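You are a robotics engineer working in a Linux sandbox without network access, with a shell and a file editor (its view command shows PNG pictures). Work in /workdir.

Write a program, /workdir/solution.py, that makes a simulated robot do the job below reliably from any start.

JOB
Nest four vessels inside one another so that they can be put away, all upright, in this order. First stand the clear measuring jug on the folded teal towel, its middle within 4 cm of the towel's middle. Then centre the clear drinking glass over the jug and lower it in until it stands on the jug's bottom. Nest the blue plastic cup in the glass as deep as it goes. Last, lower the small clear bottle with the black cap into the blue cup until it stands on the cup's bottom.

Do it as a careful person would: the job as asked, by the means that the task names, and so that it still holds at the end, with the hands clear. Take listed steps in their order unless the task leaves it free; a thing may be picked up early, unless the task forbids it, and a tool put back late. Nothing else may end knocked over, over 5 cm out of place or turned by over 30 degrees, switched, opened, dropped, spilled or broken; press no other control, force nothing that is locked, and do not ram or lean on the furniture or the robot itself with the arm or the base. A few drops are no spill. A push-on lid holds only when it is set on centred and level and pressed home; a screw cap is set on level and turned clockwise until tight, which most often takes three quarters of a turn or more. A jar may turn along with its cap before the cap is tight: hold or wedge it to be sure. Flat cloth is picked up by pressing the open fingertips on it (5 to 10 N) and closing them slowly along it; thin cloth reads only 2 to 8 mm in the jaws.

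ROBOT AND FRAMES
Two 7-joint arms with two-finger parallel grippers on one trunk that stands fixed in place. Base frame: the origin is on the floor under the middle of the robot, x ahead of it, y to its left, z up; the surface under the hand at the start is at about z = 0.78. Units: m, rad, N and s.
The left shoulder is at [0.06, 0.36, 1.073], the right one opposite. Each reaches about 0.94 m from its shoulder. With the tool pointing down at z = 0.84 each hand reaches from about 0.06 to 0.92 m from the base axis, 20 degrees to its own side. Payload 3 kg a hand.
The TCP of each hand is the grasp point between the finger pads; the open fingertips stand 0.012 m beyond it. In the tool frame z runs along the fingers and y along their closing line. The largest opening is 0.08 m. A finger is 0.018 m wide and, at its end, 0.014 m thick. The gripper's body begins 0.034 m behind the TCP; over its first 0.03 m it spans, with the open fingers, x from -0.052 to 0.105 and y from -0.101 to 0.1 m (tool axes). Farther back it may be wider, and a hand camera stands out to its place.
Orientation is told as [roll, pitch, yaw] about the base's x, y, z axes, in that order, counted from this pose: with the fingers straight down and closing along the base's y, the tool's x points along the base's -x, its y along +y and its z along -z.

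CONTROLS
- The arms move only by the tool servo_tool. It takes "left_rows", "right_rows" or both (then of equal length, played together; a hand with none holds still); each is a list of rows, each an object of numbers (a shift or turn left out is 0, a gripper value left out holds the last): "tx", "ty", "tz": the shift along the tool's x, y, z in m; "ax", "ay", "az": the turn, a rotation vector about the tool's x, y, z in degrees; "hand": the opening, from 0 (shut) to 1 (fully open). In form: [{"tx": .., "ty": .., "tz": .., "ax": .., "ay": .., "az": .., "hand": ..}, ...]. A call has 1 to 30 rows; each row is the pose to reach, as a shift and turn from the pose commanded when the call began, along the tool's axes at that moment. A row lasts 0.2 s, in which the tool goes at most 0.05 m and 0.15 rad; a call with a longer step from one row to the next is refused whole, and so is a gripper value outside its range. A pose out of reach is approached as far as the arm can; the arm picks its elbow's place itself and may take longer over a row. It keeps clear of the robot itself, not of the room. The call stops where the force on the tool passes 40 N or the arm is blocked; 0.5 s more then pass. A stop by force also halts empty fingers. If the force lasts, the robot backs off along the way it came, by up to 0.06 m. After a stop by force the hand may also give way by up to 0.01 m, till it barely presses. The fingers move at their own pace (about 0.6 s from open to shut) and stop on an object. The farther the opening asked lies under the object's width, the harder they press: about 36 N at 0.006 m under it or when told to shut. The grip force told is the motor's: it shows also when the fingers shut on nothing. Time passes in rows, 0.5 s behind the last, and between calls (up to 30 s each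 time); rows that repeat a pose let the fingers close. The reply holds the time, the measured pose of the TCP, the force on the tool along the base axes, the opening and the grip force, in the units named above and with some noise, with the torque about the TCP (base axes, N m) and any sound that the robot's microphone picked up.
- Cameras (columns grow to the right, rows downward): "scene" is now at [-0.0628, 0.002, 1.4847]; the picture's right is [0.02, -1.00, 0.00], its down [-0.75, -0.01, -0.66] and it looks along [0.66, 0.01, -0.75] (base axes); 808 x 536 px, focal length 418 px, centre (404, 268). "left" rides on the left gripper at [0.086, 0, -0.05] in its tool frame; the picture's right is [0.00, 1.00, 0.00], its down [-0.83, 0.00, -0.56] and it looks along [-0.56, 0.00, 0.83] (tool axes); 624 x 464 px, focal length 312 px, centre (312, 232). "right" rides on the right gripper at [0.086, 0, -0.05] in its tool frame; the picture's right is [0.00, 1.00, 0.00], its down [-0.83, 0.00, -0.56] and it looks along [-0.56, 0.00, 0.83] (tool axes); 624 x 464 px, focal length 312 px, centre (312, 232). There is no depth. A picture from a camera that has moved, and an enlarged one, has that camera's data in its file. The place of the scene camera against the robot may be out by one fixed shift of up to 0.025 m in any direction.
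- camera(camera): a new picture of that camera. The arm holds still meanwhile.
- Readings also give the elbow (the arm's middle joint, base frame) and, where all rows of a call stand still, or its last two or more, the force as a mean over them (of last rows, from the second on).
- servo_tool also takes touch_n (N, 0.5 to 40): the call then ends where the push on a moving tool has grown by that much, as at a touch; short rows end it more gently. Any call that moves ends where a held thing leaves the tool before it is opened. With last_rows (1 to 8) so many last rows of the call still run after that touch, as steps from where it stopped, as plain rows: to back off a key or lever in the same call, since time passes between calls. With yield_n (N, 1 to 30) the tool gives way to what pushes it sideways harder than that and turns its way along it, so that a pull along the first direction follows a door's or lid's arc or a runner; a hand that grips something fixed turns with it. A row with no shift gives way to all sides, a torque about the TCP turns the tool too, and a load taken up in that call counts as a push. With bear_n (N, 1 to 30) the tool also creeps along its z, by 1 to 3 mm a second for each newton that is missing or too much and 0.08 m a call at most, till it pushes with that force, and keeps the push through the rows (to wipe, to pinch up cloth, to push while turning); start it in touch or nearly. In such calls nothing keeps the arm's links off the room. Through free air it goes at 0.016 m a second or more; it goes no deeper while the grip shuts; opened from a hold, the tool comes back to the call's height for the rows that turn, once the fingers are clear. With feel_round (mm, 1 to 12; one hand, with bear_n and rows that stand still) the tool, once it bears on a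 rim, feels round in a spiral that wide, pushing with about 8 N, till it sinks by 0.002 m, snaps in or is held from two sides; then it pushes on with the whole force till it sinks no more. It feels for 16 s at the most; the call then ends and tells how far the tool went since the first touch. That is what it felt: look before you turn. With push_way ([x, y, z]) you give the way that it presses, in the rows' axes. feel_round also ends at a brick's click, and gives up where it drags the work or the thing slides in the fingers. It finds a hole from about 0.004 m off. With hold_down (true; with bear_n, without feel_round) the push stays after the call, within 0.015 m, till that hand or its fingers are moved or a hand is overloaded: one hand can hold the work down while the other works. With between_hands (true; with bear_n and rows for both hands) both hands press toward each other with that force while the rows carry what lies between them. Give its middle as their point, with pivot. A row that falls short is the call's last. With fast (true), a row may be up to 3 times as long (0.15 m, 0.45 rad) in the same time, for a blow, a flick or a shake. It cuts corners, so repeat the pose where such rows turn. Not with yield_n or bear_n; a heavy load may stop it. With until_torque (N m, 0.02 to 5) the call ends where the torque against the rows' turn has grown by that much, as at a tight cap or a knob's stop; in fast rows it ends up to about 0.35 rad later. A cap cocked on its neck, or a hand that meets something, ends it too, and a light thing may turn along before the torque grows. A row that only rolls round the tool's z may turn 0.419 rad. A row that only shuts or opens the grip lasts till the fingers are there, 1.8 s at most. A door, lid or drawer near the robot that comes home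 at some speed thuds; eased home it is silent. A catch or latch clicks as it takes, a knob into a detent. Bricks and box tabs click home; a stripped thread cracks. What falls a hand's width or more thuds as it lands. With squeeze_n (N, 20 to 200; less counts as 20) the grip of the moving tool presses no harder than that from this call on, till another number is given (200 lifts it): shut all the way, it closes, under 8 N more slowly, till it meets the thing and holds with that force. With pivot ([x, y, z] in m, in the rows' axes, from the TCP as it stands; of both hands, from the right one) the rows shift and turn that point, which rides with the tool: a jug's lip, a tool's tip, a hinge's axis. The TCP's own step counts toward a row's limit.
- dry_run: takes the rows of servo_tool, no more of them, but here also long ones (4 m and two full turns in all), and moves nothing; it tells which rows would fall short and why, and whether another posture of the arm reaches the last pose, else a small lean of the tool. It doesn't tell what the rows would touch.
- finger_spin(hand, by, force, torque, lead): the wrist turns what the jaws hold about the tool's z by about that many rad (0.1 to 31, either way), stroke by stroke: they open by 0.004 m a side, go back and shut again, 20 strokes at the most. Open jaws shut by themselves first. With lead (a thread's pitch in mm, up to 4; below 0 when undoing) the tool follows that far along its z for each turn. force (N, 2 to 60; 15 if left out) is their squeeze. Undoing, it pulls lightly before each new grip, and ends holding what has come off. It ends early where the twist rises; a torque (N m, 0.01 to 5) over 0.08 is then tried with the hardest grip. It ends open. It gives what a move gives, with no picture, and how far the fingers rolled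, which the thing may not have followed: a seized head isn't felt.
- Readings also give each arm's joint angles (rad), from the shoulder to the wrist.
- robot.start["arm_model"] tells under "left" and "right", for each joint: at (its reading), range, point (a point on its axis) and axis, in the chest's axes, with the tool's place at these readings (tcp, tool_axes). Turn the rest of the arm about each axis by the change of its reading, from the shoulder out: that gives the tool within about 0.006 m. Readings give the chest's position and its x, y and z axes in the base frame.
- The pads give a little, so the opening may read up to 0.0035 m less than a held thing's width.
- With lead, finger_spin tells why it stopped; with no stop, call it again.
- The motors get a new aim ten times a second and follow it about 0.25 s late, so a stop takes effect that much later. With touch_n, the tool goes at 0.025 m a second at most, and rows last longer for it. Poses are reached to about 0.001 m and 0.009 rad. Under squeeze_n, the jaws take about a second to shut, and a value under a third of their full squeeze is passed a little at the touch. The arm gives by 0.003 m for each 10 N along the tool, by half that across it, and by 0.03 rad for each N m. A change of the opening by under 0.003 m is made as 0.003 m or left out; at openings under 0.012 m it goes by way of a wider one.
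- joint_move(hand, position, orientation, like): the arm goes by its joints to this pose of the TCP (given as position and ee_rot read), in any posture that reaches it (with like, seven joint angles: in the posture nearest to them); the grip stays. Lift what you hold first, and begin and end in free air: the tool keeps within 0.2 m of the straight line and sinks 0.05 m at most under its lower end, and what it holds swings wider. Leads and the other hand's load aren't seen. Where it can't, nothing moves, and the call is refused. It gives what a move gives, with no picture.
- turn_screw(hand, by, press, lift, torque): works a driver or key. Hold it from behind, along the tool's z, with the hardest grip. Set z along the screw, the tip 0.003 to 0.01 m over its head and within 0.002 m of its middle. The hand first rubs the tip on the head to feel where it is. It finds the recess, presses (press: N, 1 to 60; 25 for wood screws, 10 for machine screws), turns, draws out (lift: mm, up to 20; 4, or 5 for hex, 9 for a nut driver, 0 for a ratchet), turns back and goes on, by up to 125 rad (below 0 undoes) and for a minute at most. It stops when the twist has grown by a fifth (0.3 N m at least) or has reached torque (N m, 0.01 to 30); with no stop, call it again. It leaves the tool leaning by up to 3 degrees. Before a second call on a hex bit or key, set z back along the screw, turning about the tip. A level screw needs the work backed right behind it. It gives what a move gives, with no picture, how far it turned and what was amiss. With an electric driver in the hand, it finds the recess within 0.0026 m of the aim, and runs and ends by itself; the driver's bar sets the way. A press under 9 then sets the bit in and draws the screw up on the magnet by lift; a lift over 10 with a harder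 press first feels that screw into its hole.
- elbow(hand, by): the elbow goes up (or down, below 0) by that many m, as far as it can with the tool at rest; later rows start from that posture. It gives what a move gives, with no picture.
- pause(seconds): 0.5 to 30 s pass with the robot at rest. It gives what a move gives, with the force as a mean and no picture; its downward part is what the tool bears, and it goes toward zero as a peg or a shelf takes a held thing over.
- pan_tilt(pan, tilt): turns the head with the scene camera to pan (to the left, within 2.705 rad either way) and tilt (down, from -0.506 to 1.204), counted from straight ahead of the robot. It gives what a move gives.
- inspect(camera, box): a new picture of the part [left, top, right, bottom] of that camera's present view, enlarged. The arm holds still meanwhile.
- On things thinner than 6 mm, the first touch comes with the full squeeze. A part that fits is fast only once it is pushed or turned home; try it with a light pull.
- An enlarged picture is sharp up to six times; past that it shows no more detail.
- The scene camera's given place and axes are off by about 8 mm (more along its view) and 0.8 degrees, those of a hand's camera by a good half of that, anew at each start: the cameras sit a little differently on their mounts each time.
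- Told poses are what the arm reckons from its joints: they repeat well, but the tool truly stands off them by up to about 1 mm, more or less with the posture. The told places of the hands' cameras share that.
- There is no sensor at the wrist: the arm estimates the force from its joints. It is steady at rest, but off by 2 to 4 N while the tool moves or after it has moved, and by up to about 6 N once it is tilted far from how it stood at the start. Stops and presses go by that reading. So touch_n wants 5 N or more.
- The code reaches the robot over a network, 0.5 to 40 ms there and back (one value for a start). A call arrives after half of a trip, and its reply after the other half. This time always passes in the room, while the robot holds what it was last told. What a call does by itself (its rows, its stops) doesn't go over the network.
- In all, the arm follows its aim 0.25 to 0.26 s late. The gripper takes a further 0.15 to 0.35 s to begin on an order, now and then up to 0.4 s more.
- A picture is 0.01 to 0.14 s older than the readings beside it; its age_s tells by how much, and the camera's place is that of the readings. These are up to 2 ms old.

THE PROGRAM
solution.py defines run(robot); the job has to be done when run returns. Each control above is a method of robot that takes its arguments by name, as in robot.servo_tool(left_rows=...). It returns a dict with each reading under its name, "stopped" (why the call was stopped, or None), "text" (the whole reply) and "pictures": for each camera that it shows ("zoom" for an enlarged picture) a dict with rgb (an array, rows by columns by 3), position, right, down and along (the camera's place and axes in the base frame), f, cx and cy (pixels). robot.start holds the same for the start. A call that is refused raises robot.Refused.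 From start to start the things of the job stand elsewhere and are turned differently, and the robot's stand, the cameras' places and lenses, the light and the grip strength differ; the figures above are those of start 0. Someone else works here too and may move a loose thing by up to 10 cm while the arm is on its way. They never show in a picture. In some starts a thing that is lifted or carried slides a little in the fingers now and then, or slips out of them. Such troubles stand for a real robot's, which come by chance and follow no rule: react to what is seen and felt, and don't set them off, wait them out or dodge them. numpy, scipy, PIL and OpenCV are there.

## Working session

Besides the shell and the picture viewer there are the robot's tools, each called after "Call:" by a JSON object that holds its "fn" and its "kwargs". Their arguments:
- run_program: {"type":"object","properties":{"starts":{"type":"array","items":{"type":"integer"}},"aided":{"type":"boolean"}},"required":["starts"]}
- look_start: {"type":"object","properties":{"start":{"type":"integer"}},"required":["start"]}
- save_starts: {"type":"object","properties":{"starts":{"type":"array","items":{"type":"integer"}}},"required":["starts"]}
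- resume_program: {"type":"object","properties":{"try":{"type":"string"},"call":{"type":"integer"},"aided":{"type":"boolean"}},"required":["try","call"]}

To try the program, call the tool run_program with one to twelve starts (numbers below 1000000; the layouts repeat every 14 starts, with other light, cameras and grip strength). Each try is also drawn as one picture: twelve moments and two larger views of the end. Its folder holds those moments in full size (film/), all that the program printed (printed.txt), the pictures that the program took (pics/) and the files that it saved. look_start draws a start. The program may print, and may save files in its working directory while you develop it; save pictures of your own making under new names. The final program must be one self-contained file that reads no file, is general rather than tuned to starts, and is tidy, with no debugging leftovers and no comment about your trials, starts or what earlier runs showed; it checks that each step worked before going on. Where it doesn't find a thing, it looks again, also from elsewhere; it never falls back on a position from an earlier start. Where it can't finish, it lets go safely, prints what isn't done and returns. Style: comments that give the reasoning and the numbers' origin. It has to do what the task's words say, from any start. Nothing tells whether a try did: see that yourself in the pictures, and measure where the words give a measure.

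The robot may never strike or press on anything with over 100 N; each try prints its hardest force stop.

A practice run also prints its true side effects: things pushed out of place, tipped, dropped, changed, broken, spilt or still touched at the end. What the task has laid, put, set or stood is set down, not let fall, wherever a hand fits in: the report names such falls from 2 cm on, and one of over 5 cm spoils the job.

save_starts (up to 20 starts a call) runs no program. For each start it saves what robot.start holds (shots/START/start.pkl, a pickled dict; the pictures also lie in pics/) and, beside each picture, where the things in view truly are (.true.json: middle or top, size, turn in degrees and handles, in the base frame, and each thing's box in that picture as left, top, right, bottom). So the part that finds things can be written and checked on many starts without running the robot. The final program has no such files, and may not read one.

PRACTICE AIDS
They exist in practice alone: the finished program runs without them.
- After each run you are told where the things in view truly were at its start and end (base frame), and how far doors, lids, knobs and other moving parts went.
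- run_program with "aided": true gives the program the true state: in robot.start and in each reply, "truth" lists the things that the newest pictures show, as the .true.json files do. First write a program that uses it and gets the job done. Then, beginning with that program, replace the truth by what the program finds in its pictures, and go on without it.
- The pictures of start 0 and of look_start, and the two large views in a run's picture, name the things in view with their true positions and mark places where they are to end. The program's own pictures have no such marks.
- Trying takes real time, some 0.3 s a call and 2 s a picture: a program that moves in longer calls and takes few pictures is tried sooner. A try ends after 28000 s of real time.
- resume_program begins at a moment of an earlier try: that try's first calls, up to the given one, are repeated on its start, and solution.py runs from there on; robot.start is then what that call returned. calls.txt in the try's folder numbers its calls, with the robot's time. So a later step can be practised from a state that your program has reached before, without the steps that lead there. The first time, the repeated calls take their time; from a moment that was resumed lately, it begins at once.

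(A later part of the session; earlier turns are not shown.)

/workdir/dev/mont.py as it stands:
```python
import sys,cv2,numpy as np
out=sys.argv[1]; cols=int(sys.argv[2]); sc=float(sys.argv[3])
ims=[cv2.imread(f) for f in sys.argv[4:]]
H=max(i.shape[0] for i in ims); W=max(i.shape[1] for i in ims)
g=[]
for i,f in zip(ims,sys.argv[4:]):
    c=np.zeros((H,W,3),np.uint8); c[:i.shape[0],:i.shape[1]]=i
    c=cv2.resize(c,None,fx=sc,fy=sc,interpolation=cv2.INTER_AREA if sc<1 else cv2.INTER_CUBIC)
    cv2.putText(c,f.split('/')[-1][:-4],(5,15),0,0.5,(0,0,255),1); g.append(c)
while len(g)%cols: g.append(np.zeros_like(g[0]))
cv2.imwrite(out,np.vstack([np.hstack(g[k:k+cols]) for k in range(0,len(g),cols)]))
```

Call:
{"fn": "run_program", "kwargs": {"starts": [6,12], "aided": true}}

```text
start 6: the program ran to its end; ended at 110 s after 77 calls; force stops 0; side effects: none; picture: runs/006_start6/film.png
truly, at the start (base frame, m): measuring jug middle [0.606, 0.33, 0.852], turned -173.0 degrees; folded hand towel middle [0.654, 0.051, 0.807], turned -155.0 degrees; tooth glass middle [0.607, -0.249, 0.845], turned 110.0 degrees; plastic cup middle [0.791, -0.355, 0.83], turned -11.0 degrees; travel bottle middle [0.66, -0.35, 0.819], turned -180.0 degrees; travel bottle cap middle [0.66, -0.35, 0.854], turned 180.0 degrees
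truly, at the end (base frame, m): measuring jug middle [0.623, 0.039, 0.908], turned -173.0 degrees; folded hand towel middle [0.654, 0.05, 0.807], turned -155.0 degrees; tooth glass middle [0.635, 0.041, 0.904], turned 135.0 degrees; plastic cup middle [0.635, 0.041, 0.9], turned 23.0 degrees; travel bottle middle [0.635, 0.041, 0.893], turned -147.0 degrees; travel bottle cap middle [0.635, 0.041, 0.928], turned -147.0 degrees; sponge middle [0.88, -0.13, 0.796]; electric toothbrush middle [0.978, 0.164, 0.795], turned -80.0 degrees
truly, parts that move: left top drawer slides from 0 (shut) to 380 (open) mm: 0 at the start, 0 to 0 on the way, 0 at the end; dryer switch slides from 0 (shut) to 12 (open) mm: 0 at the start, 0 to 0 on the way, 0 at the end; toothbrush button slides from 0 (shut) to 2 (open) mm: -0 at the start, -0 to -0 on the way, -0 at the end; monday lid turns from 0 (shut) to 115 (open) degrees: -0 at the start, -0 to -0 on the way, -0 at the end; tuesday lid turns from 0 (shut) to 115 (open) degrees: -0 at the start, -0 to -0 on the way, -0 at the end; wednesday lid turns from 0 (shut) to 115 (open) degrees: -0 at the start, -0 to -0 on the way, -0 at the end; thursday lid turns from 0 (shut) to 115 (open) degrees: -0 at the start, -0 to -0 on the way, -0 at the end; saturday lid turns from 0 (shut) to 115 (open) degrees: -0 at the start, -0 to -0 on the way, -0 at the end
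t 0 [0.846, 0.861]
right to [ 0.66  -0.35   0.863] at [ 0.6613 -0.3508  0.863 ] rot [0.0, -0.002, 0.018] F [-1.7, -0.9, 0.3] w 0.0477 0.0 t 90.8 []
grip 0.0 0.0319 25.0 [-1.6, -0.8, 0.3] None
right to [ 0.66  -0.35   0.893] at [ 0.6612 -0.351   0.893 ] rot [0.0, 0.0, 0.017] F [-1.8, 0.5, -1.7] w 0.0319 25.1 t 93.5 []
right to [ 0.66   -0.35    1.0785] at [ 0.6605 -0.3511  1.0776] rot [0.0, 0.0, 0.019] F [-1.4, 0.6, -2.0] w 0.0319 24.5 t 95.4 []
right to [0.636  0.039  1.0785] at [0.636  0.0373 1.0787] rot [0.005, -0.002, 0.606] F [-1.4, -0.4, -1.6] w 0.0319 25.4 t 98.5 []
    plastic cup [0.636, 0.039, 0.9] yaw 23.0 tilt 0 [0.85, 0.95]
    travel bottle [0.635, 0.037, 1.035] yaw -146.0 tilt 2 [0.996, 1.075]
    travel bottle cap [0.636, 0.036, 1.07] yaw -146.0 tilt 2 [1.062, 1.078]
right to [0.636  0.039  1.0435] at [0.6362 0.0382 1.043 ] rot [0.005, -0.002, 0.606] F [-0.5, -0.3, -0.5] w 0.0319 24.5 t 100.5 []
right to [0.636  0.039  1.0135] at [0.6366 0.0382 1.0132] rot [0.005, -0.002, 0.606] F [-1.4, -0.7, -0.8] w 0.0319 24.4 t 102.2 []
right to [0.636  0.039  0.9835] at [0.6367 0.0384 0.9827] rot [0.005, -0.002, 0.606] F [-0.6, -0.9, -1.4] w 0.0319 25.2 t 103.9 []
STOP stopped in row 10 (right hand): the force on the tool changed by as much as was asked; the commanded pose now lies on the row's line, as far along as the tool got
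right to [0.636 0.039 0.932] at [0.6367 0.0383 0.9629] rot [0.0, -0.004, 0.606] F [-2.1, 0.1, -0.2] w 0.0319 24.8 t 106.4 []
    measuring jug [0.623, 0.039, 0.908] yaw -173.0 tilt 0 [0.835, 0.98]
    plastic cup [0.636, 0.039, 0.9] yaw 23.0 tilt 0 [0.85, 0.95]
    travel bottle [0.636, 0.037, 0.919] yaw -146.0 tilt 2 [0.88, 0.959]
    travel bottle cap [0.637, 0.037, 0.954] yaw -146.0 tilt 2 [0.946, 0.962]
grip 0.037 0.0369 0.0 [-1.7, -0.5, -0.4] None
right to [0.6367 0.0383 0.9829] at [0.6368 0.0379 0.9824] rot [0.002, -0.004, 0.606] F [-1.9, -0.4, -1.5] w 0.0369 0.0 t 109.0 []
right to [0.6367 0.0383 1.0429] at [0.6368 0.0387 1.0424] rot [0.0, 0.005, 0.605] F [-1.6, -0.4, -2.0] w 0.0369 0.0 t 110.2 []
    measuring jug [0.623, 0.039, 0.908] yaw -173.0 tilt 0 [0.835, 0.98]
    folded hand towel [0.654, 0.05, 0.807] yaw -155.0 tilt 0 [0.77, 0.843]
    tooth glass [0.635, 0.041, 0.904] yaw 135.0 tilt 0 [0.839, 0.969]
    plastic cup [0.635, 0.041, 0.9] yaw 23.0 tilt 0 [0.85, 0.95]
    travel bottle [0.635, 0.041, 0.893] yaw -147.0 tilt 0 [0.854, 0.932]
    travel bottle cap [0.635, 0.041, 0.928] yaw -147.0 tilt 0 [0.921, 0.936]

start 12: the program ran to its end; ended at 115 s after 77 calls; force stops 0; side effects: beaker is still touched; picture: runs/006_start12/film.png
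truly, at the start (base frame, m): measuring jug middle [0.695, 0.366, 0.852], turned -145.0 degrees; folded hand towel middle [0.799, 0.08, 0.807], turned 178.0 degrees; tooth glass middle [0.65, -0.18, 0.845], turned -11.0 degrees; plastic cup middle [0.749, -0.452, 0.83], turned 19.0 degrees; travel bottle middle [0.71, -0.35, 0.819], turned 180.0 degrees; travel bottle cap middle [0.71, -0.35, 0.854], turned 180.0 degrees
truly, at the end (base frame, m): measuring jug middle [0.77, 0.063, 0.908], turned -144.0 degrees; folded hand towel middle [0.799, 0.079, 0.807], turned 178.0 degrees; tooth glass middle [0.777, 0.071, 0.904], turned 5.0 degrees; plastic cup middle [0.78, 0.072, 0.979], turned 76.0 degrees; travel bottle cap middle [0.777, 0.071, 1.006], turned -149.0 degrees; sponge middle [0.93, -0.13, 0.796]; electric toothbrush middle [1.028, 0.163, 0.795], turned -80.0 degrees; toothbrush button middle [1.052, 0.168, 0.81], slid to -0.0 (shut 0.0, open 0.002); candle stump middle [1.15, -0.068, 1.108], turned 180.0 degrees; comb middle [1.08, -0.02, 0.782], turned -96.0 degrees; lid middle [1.06, -0.19, 0.828], turned -90.0 degrees; monday lid middle [0.947, -0.26, 0.806], turned to -0.0 degrees (shut 0.0, open 115.0); worn brush head middle [1.126, 0.181, 0.797], turned -80.0 degrees; dryer switch middle [1.028, 0.376, 0.833], slid to 0.0 (shut 0.0, open 0.012)
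truly, parts that move: left top drawer slides from 0 (shut) to 380 (open) mm: 0 at the start, 0 to 0 on the way, 0 at the end; dryer switch slides from 0 (shut) to 12 (open) mm: 0 at the start, 0 to 0 on the way, 0 at the end; toothbrush button slides from 0 (shut) to 2 (open) mm: -0 at the start, -0 to -0 on the way, -0 at the end; monday lid turns from 0 (shut) to 115 (open) degrees: -0 at the start, -0 to -0 on the way, -0 at the end; tuesday lid turns from 0 (shut) to 115 (open) degrees: -0 at the start, -0 to -0 on the way, -0 at the end; wednesday lid turns from 0 (shut) to 115 (open) degrees: -0 at the start, -0 to -0 on the way, -0 at the end; thursday lid turns from 0 (shut) to 115 (open) degrees: -0 at the start, -0 to -0 on the way, -0 at the end; friday lid turns from 0 (shut) to 115 (open) degrees: -0 at the start, -0 to -0 on the way, -0 at the end
, 0.861]
right to [ 0.7073 -0.35    0.8627] at [ 0.7069 -0.3503  0.8623] rot [0.0, -0.227, 0.018] F [-0.6, -0.9, 1.2] w 0.0478 0.0 t 94.9 []
grip 0.0 0.032 26.0 [-0.5, -0.6, 0.5] None
right to [ 0.7073 -0.35    0.8927] at [ 0.7065 -0.3503  0.8925] rot [0.0, -0.225, 0.018] F [-0.4, -0.6, -2.1] w 0.032 25.7 t 97.2 []
right to [ 0.7073 -0.35    1.0782] at [ 0.7068 -0.3503  1.0782] rot [0.0, -0.224, 0.018] F [-0.5, 0.9, -1.9] w 0.032 25.9 t 99.1 []
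right to [0.7707 0.0666 1.0778] at [0.771  0.0674 1.0785] rot [0.004, -0.3, 0.544] F [-1.3, -1.3, -0.9] w 0.032 25.9 t 102.7 []
    plastic cup [0.778, 0.071, 0.9] yaw 77.0 tilt 0 [0.85, 0.95]
    travel bottle [0.776, 0.071, 1.035] yaw -150.0 tilt 4 [0.994, 1.076]
    travel bottle cap [0.774, 0.069, 1.07] yaw -150.0 tilt 4 [1.061, 1.079]
right to [0.772  0.0674 1.0429] at [0.7721 0.0671 1.0429] rot [0.005, -0.279, 0.543] F [-0.4, -1.6, -1.3] w 0.032 26.3 t 104.6 []
right to [0.7732 0.0681 1.013 ] at [0.773  0.0683 1.013 ] rot [0.0, -0.259, 0.543] F [-1.4, -0.7, -2.3] w 0.032 26.6 t 106.5 []
right to [0.7744 0.0689 0.9831] at [0.7742 0.069  0.9825] rot [-0.001, -0.248, 0.543] F [-0.7, -0.1, -0.6] w 0.032 25.7 t 108.3 []
STOP stopped in row 12 (right hand): the force on the tool changed by as much as was asked; the commanded pose now lies on the row's line, as far along as the tool got
right to [0.7757 0.0696 0.9317] at [0.7749 0.0694 0.9574] rot [0.002, -0.231, 0.543] F [-0.2, -0.4, 1.3] w 0.032 26.0 t 111.3 []
    measuring jug [0.77, 0.063, 0.908] yaw -144.0 tilt 0 [0.835, 0.98]
    plastic cup [0.778, 0.071, 0.9] yaw 77.0 tilt 0 [0.85, 0.95]
    travel bottle [0.778, 0.071, 0.914] yaw -150.0 tilt 0 [0.874, 0.953]
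    travel bottle cap [0.777, 0.071, 0.949] yaw -150.0 tilt 0 [0.941, 0.956]
grip 0.037 0.0351 0.1 [-0.9, -0.7, 3.1] None
right to [0.7749 0.0694 0.9774] at [0.7748 0.0694 0.9769] rot [0.002, -0.231, 0.543] F [1.2, -1.0, -3.1] w 0.0359 0.0 t 113.6 []
right to [0.7749 0.0694 1.0374] at [0.7747 0.0691 1.0369] rot [-0.005, -0.277, 0.536] F [-1.6, -0.8, -2.9] w 0.0359 0.0 t 114.9 []
    measuring jug [0.77, 0.063, 0.908] yaw -144.0 tilt 0 [0.835, 0.98]
    folded hand towel [0.799, 0.079, 0.807] yaw 178.0 tilt 0 [0.77, 0.843]
    tooth glass [0.777, 0.071, 0.904] yaw 5.0 tilt 0 [0.839, 0.969]
    plastic cup [0.78, 0.072, 0.979] yaw 76.0 tilt 4 [0.925, 1.032]
    travel bottle [0.779, 0.072, 0.971] yaw -149.0 tilt 4 [0.931, 1.012]
    travel bottle cap [0.777, 0.071, 1.006] yaw -149.0 tilt 4 [0.998, 1.015]
```

```bash
cd /workdir; for d in runs/006_start6 runs/006_start12; do echo $d; grep -v "^    \(folded\|travel bottle cap\)" $d/printed.txt | sed 's/^\(left\|right\) to \[[^]]*\]//; s/STOP stopped in row/STOP/; s/the force on the tool changed.*/touch/' | cut -c1-130 | awk 'NR>4' | head -75; done
```

```text
runs/006_start6
grip 0.0 0.0047 24.8 [0.1, -2.3, -1.5] None
 at [0.6135 0.3879 0.9843] rot [-0.07, 0.002, 0.122] F [0.0, -0.1, -3.7] w 0.0047 25.1 t 9.6 []
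 at [0.6309 0.0962 0.9846] rot [-0.068, 0.0, 0.122] F [-0.3, -0.6, -2.0] w 0.0047 25.3 t 12.1 []
    measuring jug [0.623, 0.04, 0.937] yaw -173.0 tilt 0 [0.864, 1.01]
STOP 10 (left hand): touch
 at [0.631  0.0963 0.955 ] rot [-0.073, 0.0, 0.122] F [0.9, -0.9, -0.8] w 0.0047 24.7 t 14.7 []
    measuring jug [0.623, 0.039, 0.908] yaw -173.0 tilt 0 [0.835, 0.98]
grip 0.03 0.0295 0.0 [0.9, -1.2, -0.6] None
 at [0.6309 0.0961 1.0239] rot [-0.071, 0.0, 0.123] F [1.0, -0.9, -1.2] w 0.0295 0.0 t 17.3 []
 at [0.4992 0.3992 1.2012] rot [0.0, 0.004, 0.002] F [0.3, -1.4, -0.5] w 0.0295 0.1 t 19.8 []
    measuring jug [0.623, 0.039, 0.908] yaw -173.0 tilt 0 [0.835, 0.98]
    tooth glass [0.607, -0.249, 0.845] yaw 110.0 tilt 0 [0.78, 0.91]
    plastic cup [0.791, -0.355, 0.83] yaw -11.0 tilt 0 [0.78, 0.88]
    travel bottle [0.66, -0.35, 0.819] yaw -180.0 tilt 0 [0.78, 0.858]
tooth glass lean 0.0
 at [ 0.4999 -0.3501  1.0601] rot [0.0, -0.002, 0.004] F [-1.3, 1.1, 0.5] w 0.08 0.2 t 21.2 []
 at [ 0.6064 -0.2477  1.0002] rot [-0.002, 0.0, 0.201] F [-0.1, -0.1, -0.6] w 0.0077 0.0 t 22.5 []
 at [ 0.6068 -0.2482  0.9564] rot [0.0, -0.003, 0.201] F [-0.8, -0.8, 0.3] w 0.0077 0.0 t 23.4 []
    tooth glass [0.607, -0.249, 0.845] yaw 110.0 tilt 0 [0.78, 0.91]
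 at [ 0.6069 -0.2481  0.9067] rot [0.0, -0.003, 0.199] F [-1.5, -0.9, -0.9] w 0.0077 0.1 t 25.9 []
grip 0.058 0.0505 0.0 [-1.3, 0.2, -0.5] None
 at [ 0.6071 -0.2482  0.9361] rot [0.0, -0.003, 0.204] F [-1.3, -1.0, -4.7] w 0.0505 0.1 t 32.6 []
 at [ 0.6063 -0.249   1.1208] rot [0.0, -0.002, 0.204] F [-1.0, -0.3, -3.6] w 0.0505 0.1 t 34.5 []
 at [0.6358 0.0409 1.1214] rot [-0.002, -0.002, 0.608] F [-0.6, 0.0, -3.9] w 0.0505 0.0 t 37.0 []
    measuring jug [0.623, 0.039, 0.908] yaw -173.0 tilt 0 [0.835, 0.98]
    tooth glass [0.637, 0.04, 1.06] yaw 133.0 tilt 0 [0.995, 1.126]
 at [0.6358 0.0416 1.086 ] rot [0.0, -0.002, 0.608] F [-1.6, -0.2, -3.4] w 0.0508 0.0 t 38.9 []
 at [0.6361 0.0414 1.0557] rot [0.0, -0.002, 0.608] F [-1.5, -1.3, -2.0] w 0.0508 0.1 t 40.6 []
 at [0.6365 0.0414 1.0262] rot [0.0, -0.002, 0.608] F [-0.3, -0.5, -1.9] w 0.0508 0.1 t 42.3 []
STOP 22 (right hand): touch
 at [0.636  0.0412 0.9655] rot [0.0, -0.003, 0.608] F [-1.4, 0.5, -0.1] w 0.0508 0.0 t 47.6 []
    measuring jug [0.623, 0.039, 0.908] yaw -173.0 tilt 0 [0.835, 0.98]
    tooth glass [0.637, 0.04, 0.904] yaw 133.0 tilt 0 [0.839, 0.969]
grip 0.02 0.0198 0.2 [-1.6, 0.3, 0.2] None
 at [0.6362 0.0412 0.9852] rot [0.0, -0.003, 0.608] F [-1.1, -0.2, -0.3] w 0.0198 0.1 t 50.4 []
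 at [0.6361 0.0412 1.045 ] rot [0.0, -0.003, 0.608] F [-0.7, 0.0, -1.5] w 0.0198 0.1 t 51.8 []
    measuring jug [0.623, 0.039, 0.908] yaw -173.0 tilt 0 [0.835, 0.98]
    tooth glass [0.637, 0.04, 0.904] yaw 133.0 tilt 0 [0.839, 0.969]
    plastic cup [0.791, -0.355, 0.83] yaw -11.0 tilt 0 [0.78, 0.88]
    travel bottle [0.66, -0.35, 0.819] yaw -180.0 tilt 0 [0.78, 0.858]
plastic cup lean 0.0
 at [0.6359 0.041  1.0596] rot [0.0, -0.003, 0.608] F [-0.2, 0.2, -1.7] w 0.0198 0.0 t 52.5 []
 at [ 0.7922 -0.3539  0.9999] rot [0.005, 0.005, 0.007] F [-1.1, -0.4, -0.8] w 0.0074 0.0 t 55.2 []
 at [ 0.793  -0.3547  0.9301] rot [0.002, 0.003, 0.007] F [-0.9, 1.7, -0.6] w 0.0074 0.1 t 56.1 []
    plastic cup [0.791, -0.355, 0.83] yaw -11.0 tilt 0 [0.78, 0.88]
 at [ 0.7925 -0.3544  0.88  ] rot [0.002, 0.003, 0.007] F [-1.4, -0.9, 0.3] w 0.0074 0.2 t 58.6 []
grip 0.046 0.0369 0.1 [-1.4, -0.9, -0.1] None
 at [ 0.7919 -0.3545  0.9095] rot [0.002, 0.003, 0.007] F [-0.9, -0.6, -1.4] w 0.0369 0.1 t 65.3 []
 at [ 0.7918 -0.3546  1.0951] rot [0.002, 0.003, 0.009] F [-0.3, -0.1, -0.4] w 0.0369 0.0 t 67.3 []
 at [0.6373 0.0402 1.0952] rot [0.002, 0.002, 0.606] F [-0.4, -1.7, -2.2] w 0.0369 0.1 t 70.8 []
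    tooth glass [0.637, 0.04, 0.904] yaw 133.0 tilt 0 [0.839, 0.969]
    plastic cup [0.637, 0.038, 1.046] yaw 23.0 tilt 1 [0.995, 1.096]
 at [0.6373 0.04   1.0603] rot [0.002, 0.004, 0.606] F [-0.2, 0.3, 0.5] w 0.0369 0.1 t 72.8 []
 at [0.6376 0.0401 1.03  ] rot [0.002, 0.004, 0.606] F [0.5, -0.4, -0.4] w 0.0369 0.0 t 74.5 []
 at [0.6379 0.0403 1.0008] rot [0.002, 0.002, 0.606] F [-0.9, -0.2, -1.4] w 0.0369 0.1 t 76.2 []
STOP 18 (right hand): touch
 at [0.637  0.0408 0.9551] rot [0.0, 0.002, 0.606] F [-1.4, -0.2, 1.0] w 0.0369 0.1 t 80.3 []
    measuring jug [0.623, 0.039, 0.908] yaw -173.0 tilt 0 [0.835, 0.98]
    tooth glass [0.637, 0.039, 0.904] yaw 135.0 tilt 0 [0.839, 0.97]
    plastic cup [0.637, 0.039, 0.905] yaw 23.0 tilt 0 [0.855, 0.956]
grip 0.02 0.0198 0.0 [-1.5, 0.3, 0.6] None
 at [0.6372 0.0403 0.975 ] rot [0.0, 0.002, 0.606] F [-0.1, 0.5, -1.3] w 0.0198 0.0 t 82.8 []
 at [0.637  0.0401 1.0347] rot [0.0, 0.004, 0.606] F [-0.1, -0.9, -1.5] w 0.0198 0.0 t 83.9 []
    measuring jug [0.623, 0.039, 0.908] yaw -173.0 tilt 0 [0.835, 0.98]
    tooth glass [0.636, 0.039, 0.904] yaw 135.0 tilt 0 [0.839, 0.969]
    plastic cup [0.636, 0.039, 0.9] yaw 23.0 tilt 0 [0.85, 0.95]
    travel bottle [0.66, -0.35, 0.819] yaw -180.0 tilt 0 [0.78, 0.858]
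travel bottle lean 0.0
 at [0.6373 0.0398 1.0597] rot [0.0, 0.002, 0.606] F [-0.8, 0.1, -1.0] w 0.0198 0.0 t 84.6 []
 at [ 0.6612 -0.3506  1.0001] rot [0.002, -0.002, 0.018] F [-1.9, -1.1, 0.3] w 0.0477 0.0 t 87.2 []
 at [ 0.6614 -0.3507  0.9133] rot [0.0, -0.002, 0.018] F [-1.4, -0.5, -0.2] w 0.0477 0.1 t 88.3 []
    travel bottle [0.66, -0.35, 0.819] yaw -180.0 tilt 0 [0.78, 0.858]
 at [ 0.6613 -0.3508  0.863 ] rot [0.0, -0.002, 0.018] F [-1.7, -0.9, 0.3] w 0.0477 0.0 t 90.8 []
grip 0.0 0.0319 25.0 [-1.6, -0.8, 0.3] None
 at [ 0.6612 -0.351   0.893 ] rot [0.0, 0.0, 0.017] F [-1.8, 0.5, -1.7] w 0.0319 25.1 t 93.5 []
runs/006_start12
grip 0.0 0.0047 26.1 [0.6, 0.4, 0.7] None
 at [0.674  0.4207 0.984 ] rot [-0.066, 0.004, 0.609] F [-0.2, 0.3, -1.5] w 0.0047 26.2 t 10.2 []
 at [0.7495 0.1172 0.9849] rot [-0.073, 0.0, 0.611] F [0.8, 1.5, -1.6] w 0.0047 26.3 t 13.0 []
    measuring jug [0.77, 0.063, 0.938] yaw -144.0 tilt 0 [0.865, 1.01]
STOP 10 (left hand): touch
 at [0.7497 0.1168 0.9548] rot [-0.075, 0.0, 0.611] F [0.8, 0.7, 1.5] w 0.0047 25.9 t 15.5 []
    measuring jug [0.77, 0.063, 0.908] yaw -144.0 tilt 0 [0.835, 0.98]
grip 0.03 0.0296 0.1 [0.7, 0.5, 1.6] None
 at [0.7492 0.1167 1.024 ] rot [-0.063, 0.002, 0.611] F [-0.8, 0.5, 0.2] w 0.0296 0.0 t 18.0 []
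 at [0.5009 0.3981 1.2015] rot [0.0, 0.003, -0.002] F [-0.8, 0.8, -0.3] w 0.0296 0.0 t 21.5 []
    measuring jug [0.77, 0.063, 0.908] yaw -144.0 tilt 0 [0.835, 0.98]
    tooth glass [0.65, -0.18, 0.845] yaw -11.0 tilt 0 [0.78, 0.91]
    plastic cup [0.749, -0.452, 0.83] yaw 19.0 tilt 0 [0.78, 0.88]
    travel bottle [0.71, -0.35, 0.819] yaw 180.0 tilt 0 [0.78, 0.858]
tooth glass lean 16.0
 at [ 0.4993 -0.3497  1.0603] rot [0.0, 0.002, -0.002] F [0.2, 0.5, 0.7] w 0.0801 0.0 t 22.8 []
 at [ 0.6472 -0.1805  1.0003] rot [-0.003, -0.279, 0.295] F [-1.1, -0.3, 0.0] w 0.0086 0.0 t 24.5 []
 at [ 0.647  -0.181   0.9553] rot [-0.002, -0.281, 0.293] F [0.1, -0.1, -0.2] w 0.0086 0.0 t 25.6 []
    tooth glass [0.65, -0.18, 0.845] yaw -11.0 tilt 0 [0.78, 0.91]
 at [ 0.6466 -0.1805  0.9056] rot [-0.002, -0.281, 0.293] F [-0.7, -0.2, -0.6] w 0.0086 0.0 t 28.1 []
grip 0.058 0.0502 0.1 [0.2, -0.7, 2.8] None
 at [ 0.6473 -0.1811  0.9349] rot [-0.002, -0.281, 0.294] F [0.0, -0.9, -3.3] w 0.0502 0.0 t 34.8 []
 at [ 0.6467 -0.1816  1.1206] rot [-0.002, -0.281, 0.293] F [0.0, -1.3, -3.5] w 0.0502 0.1 t 36.7 []
 at [0.772  0.0656 1.1201] rot [0.002, -0.346, 0.538] F [-0.7, -0.8, -3.8] w 0.0504 0.1 t 39.4 []
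    measuring jug [0.77, 0.063, 0.908] yaw -144.0 tilt 0 [0.835, 0.98]
    tooth glass [0.777, 0.069, 1.058] yaw 2.0 tilt 4 [0.988, 1.127]
 at [0.7739 0.0661 1.0849] rot [0.0, -0.332, 0.538] F [-1.6, 0.1, -2.6] w 0.0504 0.1 t 41.3 []
 at [0.7778 0.0683 1.0548] rot [0.0, -0.296, 0.537] F [-1.4, 0.6, -2.0] w 0.0504 0.0 t 43.0 []
 at [0.7797 0.0694 1.0256] rot [0.002, -0.277, 0.536] F [0.2, -0.5, -2.5] w 0.0504 0.1 t 44.7 []
STOP 22 (right hand): touch
 at [0.7791 0.0694 0.9667] rot [0.0, -0.274, 0.538] F [-0.4, 0.8, -0.7] w 0.0504 0.0 t 49.9 []
    measuring jug [0.77, 0.063, 0.908] yaw -144.0 tilt 0 [0.835, 0.98]
    tooth glass [0.78, 0.071, 0.904] yaw 2.0 tilt 0 [0.839, 0.97]
grip 0.02 0.0195 0.1 [-0.2, -0.3, -0.8] None
 at [0.7789 0.0697 0.987 ] rot [-0.002, -0.277, 0.538] F [0.0, 0.0, -0.7] w 0.0195 0.1 t 52.8 []
 at [0.779  0.0692 1.0471] rot [0.0, -0.317, 0.537] F [-0.8, 0.2, -1.6] w 0.0195 0.1 t 54.0 []
    measuring jug [0.77, 0.063, 0.908] yaw -144.0 tilt 0 [0.835, 0.98]
    tooth glass [0.781, 0.071, 0.904] yaw 3.0 tilt 0 [0.839, 0.969]
    plastic cup [0.749, -0.452, 0.83] yaw 19.0 tilt 0 [0.78, 0.88]
    travel bottle [0.71, -0.35, 0.819] yaw 180.0 tilt 0 [0.78, 0.858]
plastic cup lean 14.999999999999998
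 at [0.779  0.0691 1.0601] rot [0.0, -0.316, 0.537] F [-1.1, 0.7, -0.7] w 0.0195 0.0 t 54.7 []
 at [ 0.7455 -0.4519  0.9986] rot [0.007, -0.269, -0.135] F [0.8, 0.8, -2.1] w 0.007 0.2 t 58.0 []
 at [ 0.7466 -0.4515  0.9286] rot [0.005, -0.271, -0.134] F [-1.4, 0.1, -0.5] w 0.007 0.0 t 58.9 []
    plastic cup [0.749, -0.452, 0.83] yaw 19.0 tilt 0 [0.78, 0.88]
 at [ 0.7464 -0.4516  0.8785] rot [0.005, -0.269, -0.134] F [-0.6, -0.3, 0.3] w 0.007 0.0 t 61.5 []
grip 0.046 0.0367 0.1 [-0.6, -0.3, 0.2] None
 at [ 0.7461 -0.4515  0.9087] rot [0.005, -0.269, -0.134] F [-1.7, -0.1, -2.0] w 0.0367 0.0 t 68.1 []
 at [ 0.7454 -0.4513  1.0935] rot [0.005, -0.267, -0.134] F [-0.4, -1.0, -2.4] w 0.0367 0.1 t 70.0 []
 at [0.7718 0.0658 1.0942] rot [0.005, -0.333, 0.538] F [-0.5, -0.2, -1.6] w 0.0367 0.1 t 74.3 []
    tooth glass [0.781, 0.071, 0.904] yaw 3.0 tilt 0 [0.839, 0.969]
    plastic cup [0.777, 0.069, 1.046] yaw 58.0 tilt 4 [0.993, 1.099]
 at [0.7748 0.0678 1.0599] rot [0.0, -0.3, 0.539] F [-1.6, -0.9, -1.4] w 0.0367 0.0 t 76.2 []
 at [0.7762 0.0684 1.0305] rot [-0.004, -0.288, 0.539] F [0.5, 0.8, -0.2] w 0.0369 0.1 t 78.0 []
 at [0.778  0.0692 1.0006] rot [-0.002, -0.271, 0.539] F [-0.5, 0.5, -1.4] w 0.0369 0.0 t 79.7 []
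STOP 17 (right hand): touch
 at [0.7789 0.0695 0.9605] rot [0.0, -0.269, 0.539] F [0.4, -0.3, -0.3] w 0.0369 0.1 t 83.6 []
    measuring jug [0.77, 0.063, 0.908] yaw -144.0 tilt 0 [0.835, 0.98]
    tooth glass [0.781, 0.071, 0.904] yaw 3.0 tilt 0 [0.839, 0.97]
    plastic cup [0.781, 0.071, 0.912] yaw 58.0 tilt 1 [0.862, 0.963]
grip 0.02 0.0198 0.1 [-0.2, -0.3, -0.5] None
 at [0.7785 0.0698 0.9805] rot [0.0, -0.269, 0.539] F [-1.1, 0.0, -1.0] w 0.0198 0.1 t 86.5 []
 at [0.7784 0.0696 1.0398] rot [0.001, -0.297, 0.539] F [0.0, -0.2, -1.3] w 0.0198 0.0 t 87.6 []
    measuring jug [0.77, 0.063, 0.908] yaw -144.0 tilt 0 [0.835, 0.98]
    tooth glass [0.778, 0.071, 0.904] yaw 5.0 tilt 0 [0.839, 0.969]
    plastic cup [0.778, 0.071, 0.9] yaw 77.0 tilt 0 [0.85, 0.95]
    travel bottle [0.71, -0.35, 0.819] yaw 180.0 tilt 0 [0.78, 0.858]
travel bottle lean 13.0
 at [0.7786 0.0691 1.0592] rot [0.002, -0.295, 0.539] F [0.1, 0.1, -1.8] w 0.0198 0.1 t 88.3 []
 at [ 0.7067 -0.3499  1.0012] rot [0.0, -0.227, 0.019] F [0.7, 0.5, -1.2] w 0.0478 0.0 t 91.1 []
 at [ 0.7065 -0.3501  0.9128] rot [0.0, -0.227, 0.019] F [0.4, -0.6, -0.1] w 0.0478 0.0 t 92.3 []
    travel bottle [0.71, -0.35, 0.819] yaw 180.0 tilt 0 [0.78, 0.858]
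 at [ 0.7069 -0.3503  0.8623] rot [0.0, -0.227, 0.018] F [-0.6, -0.9, 1.2] w 0.0478 0.0 t 94.9 []
grip 0.0 0.032 26.0 [-0.5, -0.6, 0.5] None
 at [ 0.7065 -0.3503  0.8925] rot [0.0, -0.225, 0.018] F [-0.4, -0.6, -2.1] w 0.032 25.7 t 97.2 []
```

```bash
cd /workdir; python3 dev/mont.py dev/a.png 3 0.7 runs/006_start6/pics/*_zoom.png runs/006_start12/pics/*_zoom.png; ls runs/006_start6/pics | tr '\n' ' '
```

```text
000_left.json 000_left.png 000_right.json 000_right.png 000_scene.json 000_scene.png 003_left.json 003_left.png 010_left.json 010_left.png 012_left.json 012_left.png 017_scene.json 017_scene.png 021_right.json 021_right.png 026_right.json 026_right.png 031_right.json 031_right.png 038_right.json 038_right.png 039_zoom.json 039_zoom.png 043_right.json 043_right.png 048_right.json 048_right.png 052_right.json 052_right.png 057_right.json 057_right.png 063_right.json 063_right.png 064_zoom.json 064_zoom.png 069_right.json 069_right.png 074_right.json 074_right.png 078_right.json 078_right.png 083_right.json 083_right.png 089_right.json 089_right.png 090_zoom.json 090_zoom.png 095_right.json 095_right.png 
```

View /workdir/dev/a.png

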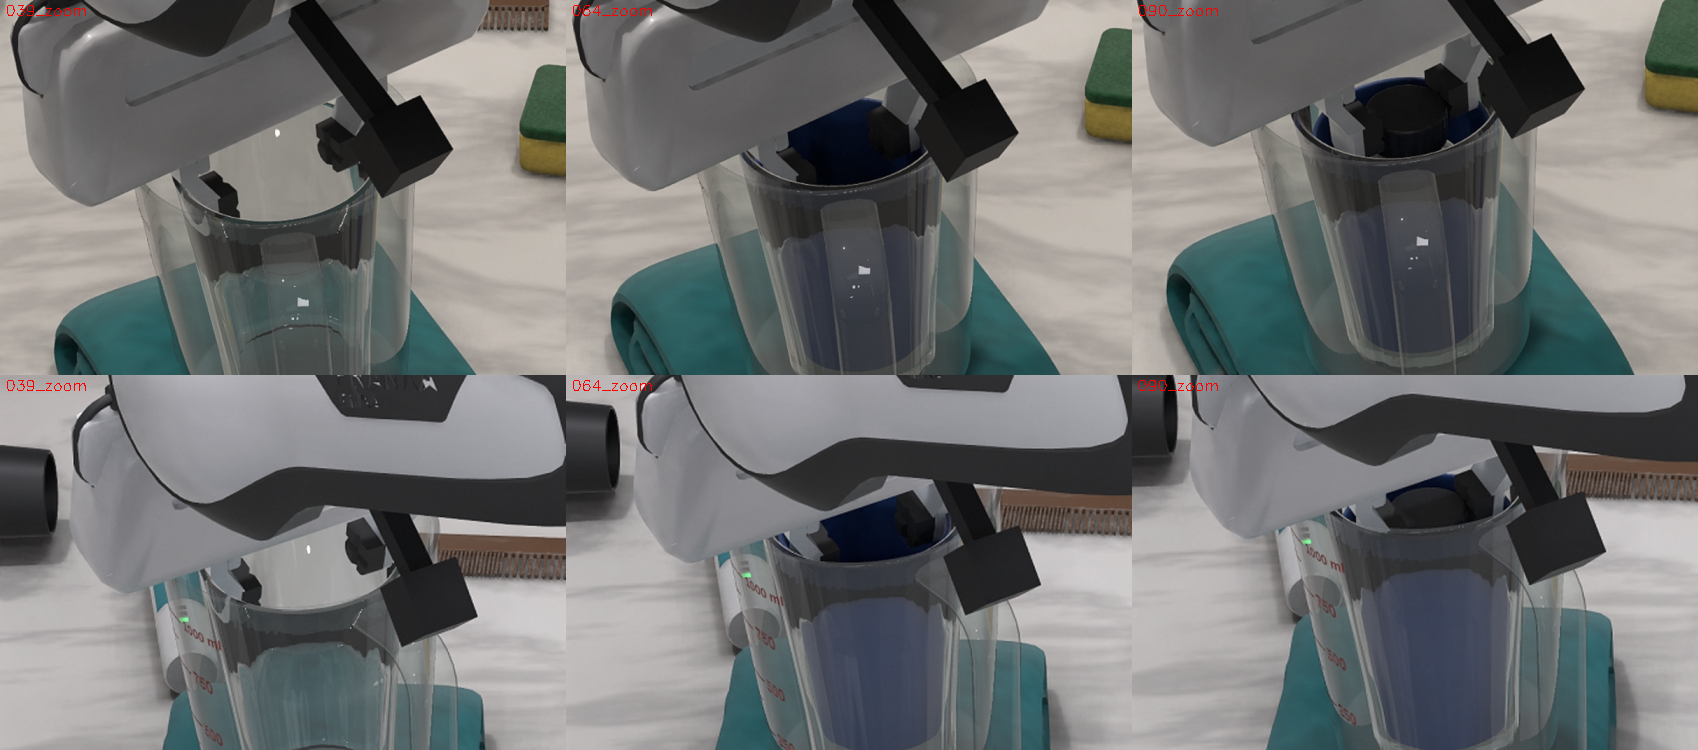

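```bash
cd /workdir; df -h . | tail -1; cat > dev/collect.py <<'EOF'
import numpy as np, pickle
from scipy.spatial.transform import Rotation as Rot
R0 = np.diag([-1.0, 1.0, -1.0]); Z=np.array([0,0,1.0])
LOG=open('log.txt','w')
def log(*a): print(*a,file=LOG,flush=True)
def rot_of(rpy): return Rot.from_euler('xyz', rpy).as_matrix() @ R0
def down(yaw=0, pitch=0, roll=0): return rot_of([roll,pitch,yaw])
def U(a): return np.array([np.cos(a),np.sin(a),0.0])
SH={'left':np.array([0.06,0.36,1.073]),'right':np.array([0.06,-0.36,1.073])}
def stretch(h,p,R):
    z=R[:,2]; v=p-0.207*z-SH[h]; a=v@z; return np.hypot(a,np.linalg.norm(v-a*z)-0.088)
def facing(h,p,lean): return down(np.arctan2(*(p-SH[h])[1::-1]),-lean)
LIM=0.712
def need(h,p):
    for l in np.radians(np.arange(0,45)):
        if stretch(h,p,facing(h,p,l))<LIM: return l
    return l
def easy(h,p,l=0):
    p=np.array(p,float); return p,facing(h,p,max(l,need(h,p)))
T={}; N=[0]
def upd(r):
    t=r.get('truth') or []
    for x in (t['things'] if isinstance(t,dict) else t): T[x['name']]=x
class Arm:
    def __init__(s,robot,h): s.r=robot; s.h=h; s.last=robot.start
    def pose(s): return np.array(s.last[s.h+'_position']),rot_of(s.last[s.h+'_ee_rot'])
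    def move(s,p,R=None,w=None,step=0.04,**kw):
        p0,Q0=s.pose(); R=Q0 if R is None else R; p=np.array(p,float)
        rv=Rot.from_matrix(Q0.T@R).as_rotvec()
        n=min(30,max(1,int(np.ceil(max(np.linalg.norm(p-p0)/step,np.linalg.norm(rv)/0.14)))))
        rows=[]
        for k in range(1,n+1):
            row=dict(zip(('tx','ty','tz','ax','ay','az'),map(float,[*(Q0.T@(p-p0)*k/n),*np.degrees(rv*k/n)])))
            if w is not None: row['hand']=w/0.08
            rows.append(row)
        s.last=r=s.r.servo_tool(**{s.h+'_rows':rows},**kw); h=s.h
        e=s.pose()[0]-p
        log(h,'to',np.round(p,4),'err',np.round(e*1e3,1),'F',r[h+'_contact_force'],'w',r[h+'_width'],'t',r['t'],(r['stopped'] or '')[:90])
        if not r['stopped'] and np.linalg.norm(e)>0.006: log('SHORT',stretch(h,p,R),r['text'][:400])
        return r['stopped']
    def grip(s,w,**kw):
        s.last=r=s.r.servo_tool(**{s.h+'_rows':[{'hand':w/0.08}]},**kw)
        log('grip',w,r[s.h+'_width'],r[s.h+'_finger_force'],r[s.h+'_contact_force'],'t',r['t'],r['stopped']); return r[s.h+'_width']
    def shot(s,name,names=(),box=None):
        r=s.r.inspect(camera=s.h,box=box) if box else s.r.camera(camera=s.h); upd(r); N[0]+=1
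        pickle.dump(dict(pic=r['pictures']['zoom' if box else s.h],truth=dict(T),side=s.h,rd={k:v for k,v in r.items() if k not in('pictures','truth')}),open(f'{N[0]:02d}_{name}.pkl','wb'))
        for n in names: t=T[n]; log('    ',name,n,t['centre'],'yaw',t['yaw'],'tilt',t['tilt'])
def jug_axis():
    t=T['measuring jug']; c=np.array(t['centre'])-0.0145*U(np.radians(t['yaw'])); c[2]-=0.0725; return c
def foot(n): return jug_axis() if 'jug' in n else np.array(T[n]['centre'])-Z*T[n]['size'][2]/2
def run(robot):
    upd(robot.start); T0={k:v['centre'] for k,v in T.items()}
    L,Rr=Arm(robot,'left'),Arm(robot,'right')
    for a,sg in ((L,1),(Rr,-1)):
        a.move([0.62,sg*0.5,1.17],down(0),w=0.08); a.shot('survey')
        a.move([0.62,sg*0.35,1.17],down(0)); a.shot('survey')
        a.grip(0.02); a.shot('fing'); a.grip(0.08)
        a.move([0.62,sg*0.2,1.17],down(0)); a.shot('survey')
        a.move([0.68,sg*0.2,1.12],down(sg*0.9)); a.shot('calib')
        a.move([0.68,sg*0.5,1.12],down(-sg*0.8,-0.3)); a.shot('calib')
        a.move([0.55,sg*0.4,1.2],down(0))
    JUG,TOW='measuring jug','folded hand towel'
    W=np.array(T[TOW]['centre'])
    L.move(*easy('left',[W[0]-0.05,W[1]+0.05,1.15])); L.shot('towel',[TOW])
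    for att in range(6):
        J=jug_axis(); L.move(*easy('left',J+Z*0.245),w=0.08); L.shot('jugtop',[JUG])
        J=jug_axis(); hy=np.radians(T[JUG]['yaw'])
        if T[JUG]['tilt']>20: log('TIPPED'); return
        rad=np.arctan2(*(J-SH['left'])[1::-1])
        az=min((hy-np.pi/2,hy+np.pi/2),key=lambda a:np.cos(a-rad))
        yaw=(az+np.pi/2+np.pi*0.65)%np.pi-np.pi*0.65
        R=Rot.from_rotvec(np.radians(4)*np.cross(Z,U(az))).as_matrix()@down(yaw)
        g=J+0.0565*U(az)+Z*0.120
        L.move(g+Z*0.08,R,w=0.04); L.shot('jughover',[JUG])
        if np.linalg.norm(jug_axis()-J)>0.004: log('MOVED'); continue
        st=L.move(g,R,step=0.02,touch_n=10)
        if L.grip(0.0)>0.002:
            st=L.move(g+Z*0.08,R,step=0.02); L.shot('juglift',[JUG])
            W=np.array(T[TOW]['centre']); W[2]=0.835
            d=SH['right']-W; d[2]=0; W+=np.clip(np.linalg.norm(d)-0.77,0,0.027)*d/np.linalg.norm(d)
            g2=g-J+W
            if not st: st=L.move(*((g2+Z*0.025,R)),step=0.03)
            if not st:
                L.shot('jugarrive',[JUG,TOW])
                L.move(g2-Z*0.01,R,step=0.004,touch_n=7); L.grip(0.03)
                L.move(L.pose()[0]+Z*0.07,R,step=0.02); break
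        log('SLIP'); L.grip(0.03); L.move(L.pose()[0]+Z*0.1,R); L.shot('slip',[JUG])
    L.move(*easy('left',[*W[:2],1.08]),w=0.08); L.shot('nestL',[JUG])
    L.move([0.55,0.4,1.2],down(0))
    a=Rr
    a.move(*easy('right',[*W[:2],1.12])); a.move(*easy('right',[*W[:2],1.04])); a.shot('nest0',[JUG])
    for i,(name,H,wg,depth,rec,floor) in enumerate((('tooth glass',0.13,0.056,0.016,JUG,0.004),('plastic cup',0.10,0.042,0.009,'tooth glass',0.011),('travel bottle',0.081,0.0,0.008,'plastic cup',0.004))):
      for att in range(5):
        if T[name]['tilt']>20: log('TIPPED'); return
        Nn=foot(rec); rim=0.98
        top=np.array([*T[name]['centre'][:2],0.78+H]); ntop=Nn+Z*(floor+H)
        lean=max(need('right',top),need('right',ntop+Z*0.01))
        log(name,'lean',np.degrees(lean))
        R=facing('right',top,lean); tip=lambda R:-0.012*R[:,2]
        g=top-Z*depth+tip(R)
        a.move(*easy('right',[*g[:2],1.04]),w=0.08); a.shot('high%d'%i,[name])
        a.move(*easy('right',g+Z*0.055,lean)); a.shot('hover%d'%i,[name])
        if np.linalg.norm(np.array(T[name]['centre'][:2])-top[:2])>0.003: log('MOVED'); continue
        a.move(g+Z*0.025,R,w=0.015 if wg else 0.05)
        a.move(g,R,step=0.01,touch_n=10)
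        a.grip(wg); a.shot('held%d'%i,[name])
        def pose_for(bottom):
            Q=facing('right',bottom,lean)
            for ex in np.radians(np.arange(0,25,0.5)):
                R1=facing('right',bottom,lean+ex); p=bottom+R1@Q.T@(Z*(H-depth)+tip(Q))
                if stretch('right',p,R1)<LIM: break
            return p,R1
        B=top-Z*H; st=None
        for bot in (B+Z*0.03,B+Z*(rim+0.015-0.78),np.array([*Nn[:2],rim+0.015])):
            st=a.move(*pose_for(bot),step=0.03)
            if st: break
        a.shot('arrive%d'%i,[name,rec])
        if not st:
            Nn=foot(rec)
            for z in (rim+0.005,rim-0.05,ntop[2]-H+0.035):
                st=a.move(*pose_for(np.array([*Nn[:2],z])),step=0.01,touch_n=8)
                if st: break
            if not st:
                a.shot('deep%d'%i,[name,rec])
                st=a.move(*pose_for(np.array([*Nn[:2],ntop[2]-H-0.005])),step=0.003,touch_n=7)
            a.shot('down%d'%i,[name,rec]); log('FALL',name,round(T[name]['centre'][2]-T[name]['size'][2]/2-(ntop[2]-H),3),'tip',np.round(a.pose()[0]-tip(a.pose()[1]),4))
            if not wg: a.grip(0.036)
            a.grip(0.02)
            a.move(a.pose()[0]+Z*0.03,step=0.01)
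            a.move(*easy('right',[*Nn[:2],1.04]),step=0.02); a.grip(0.08); a.shot('nest%d'%(i+1),[name,rec,JUG])
            a.move(*easy('right',[*Nn[:2],1.11])); a.shot('nesthigh%d'%(i+1)); break
        log('SLIP'); robot.pause(seconds=1); a.shot('slip',[name])
    log('END')
EOF
cp dev/collect.py solution.py
```

```text
/dev/vda        252G  1.6G   80G   2% /
```

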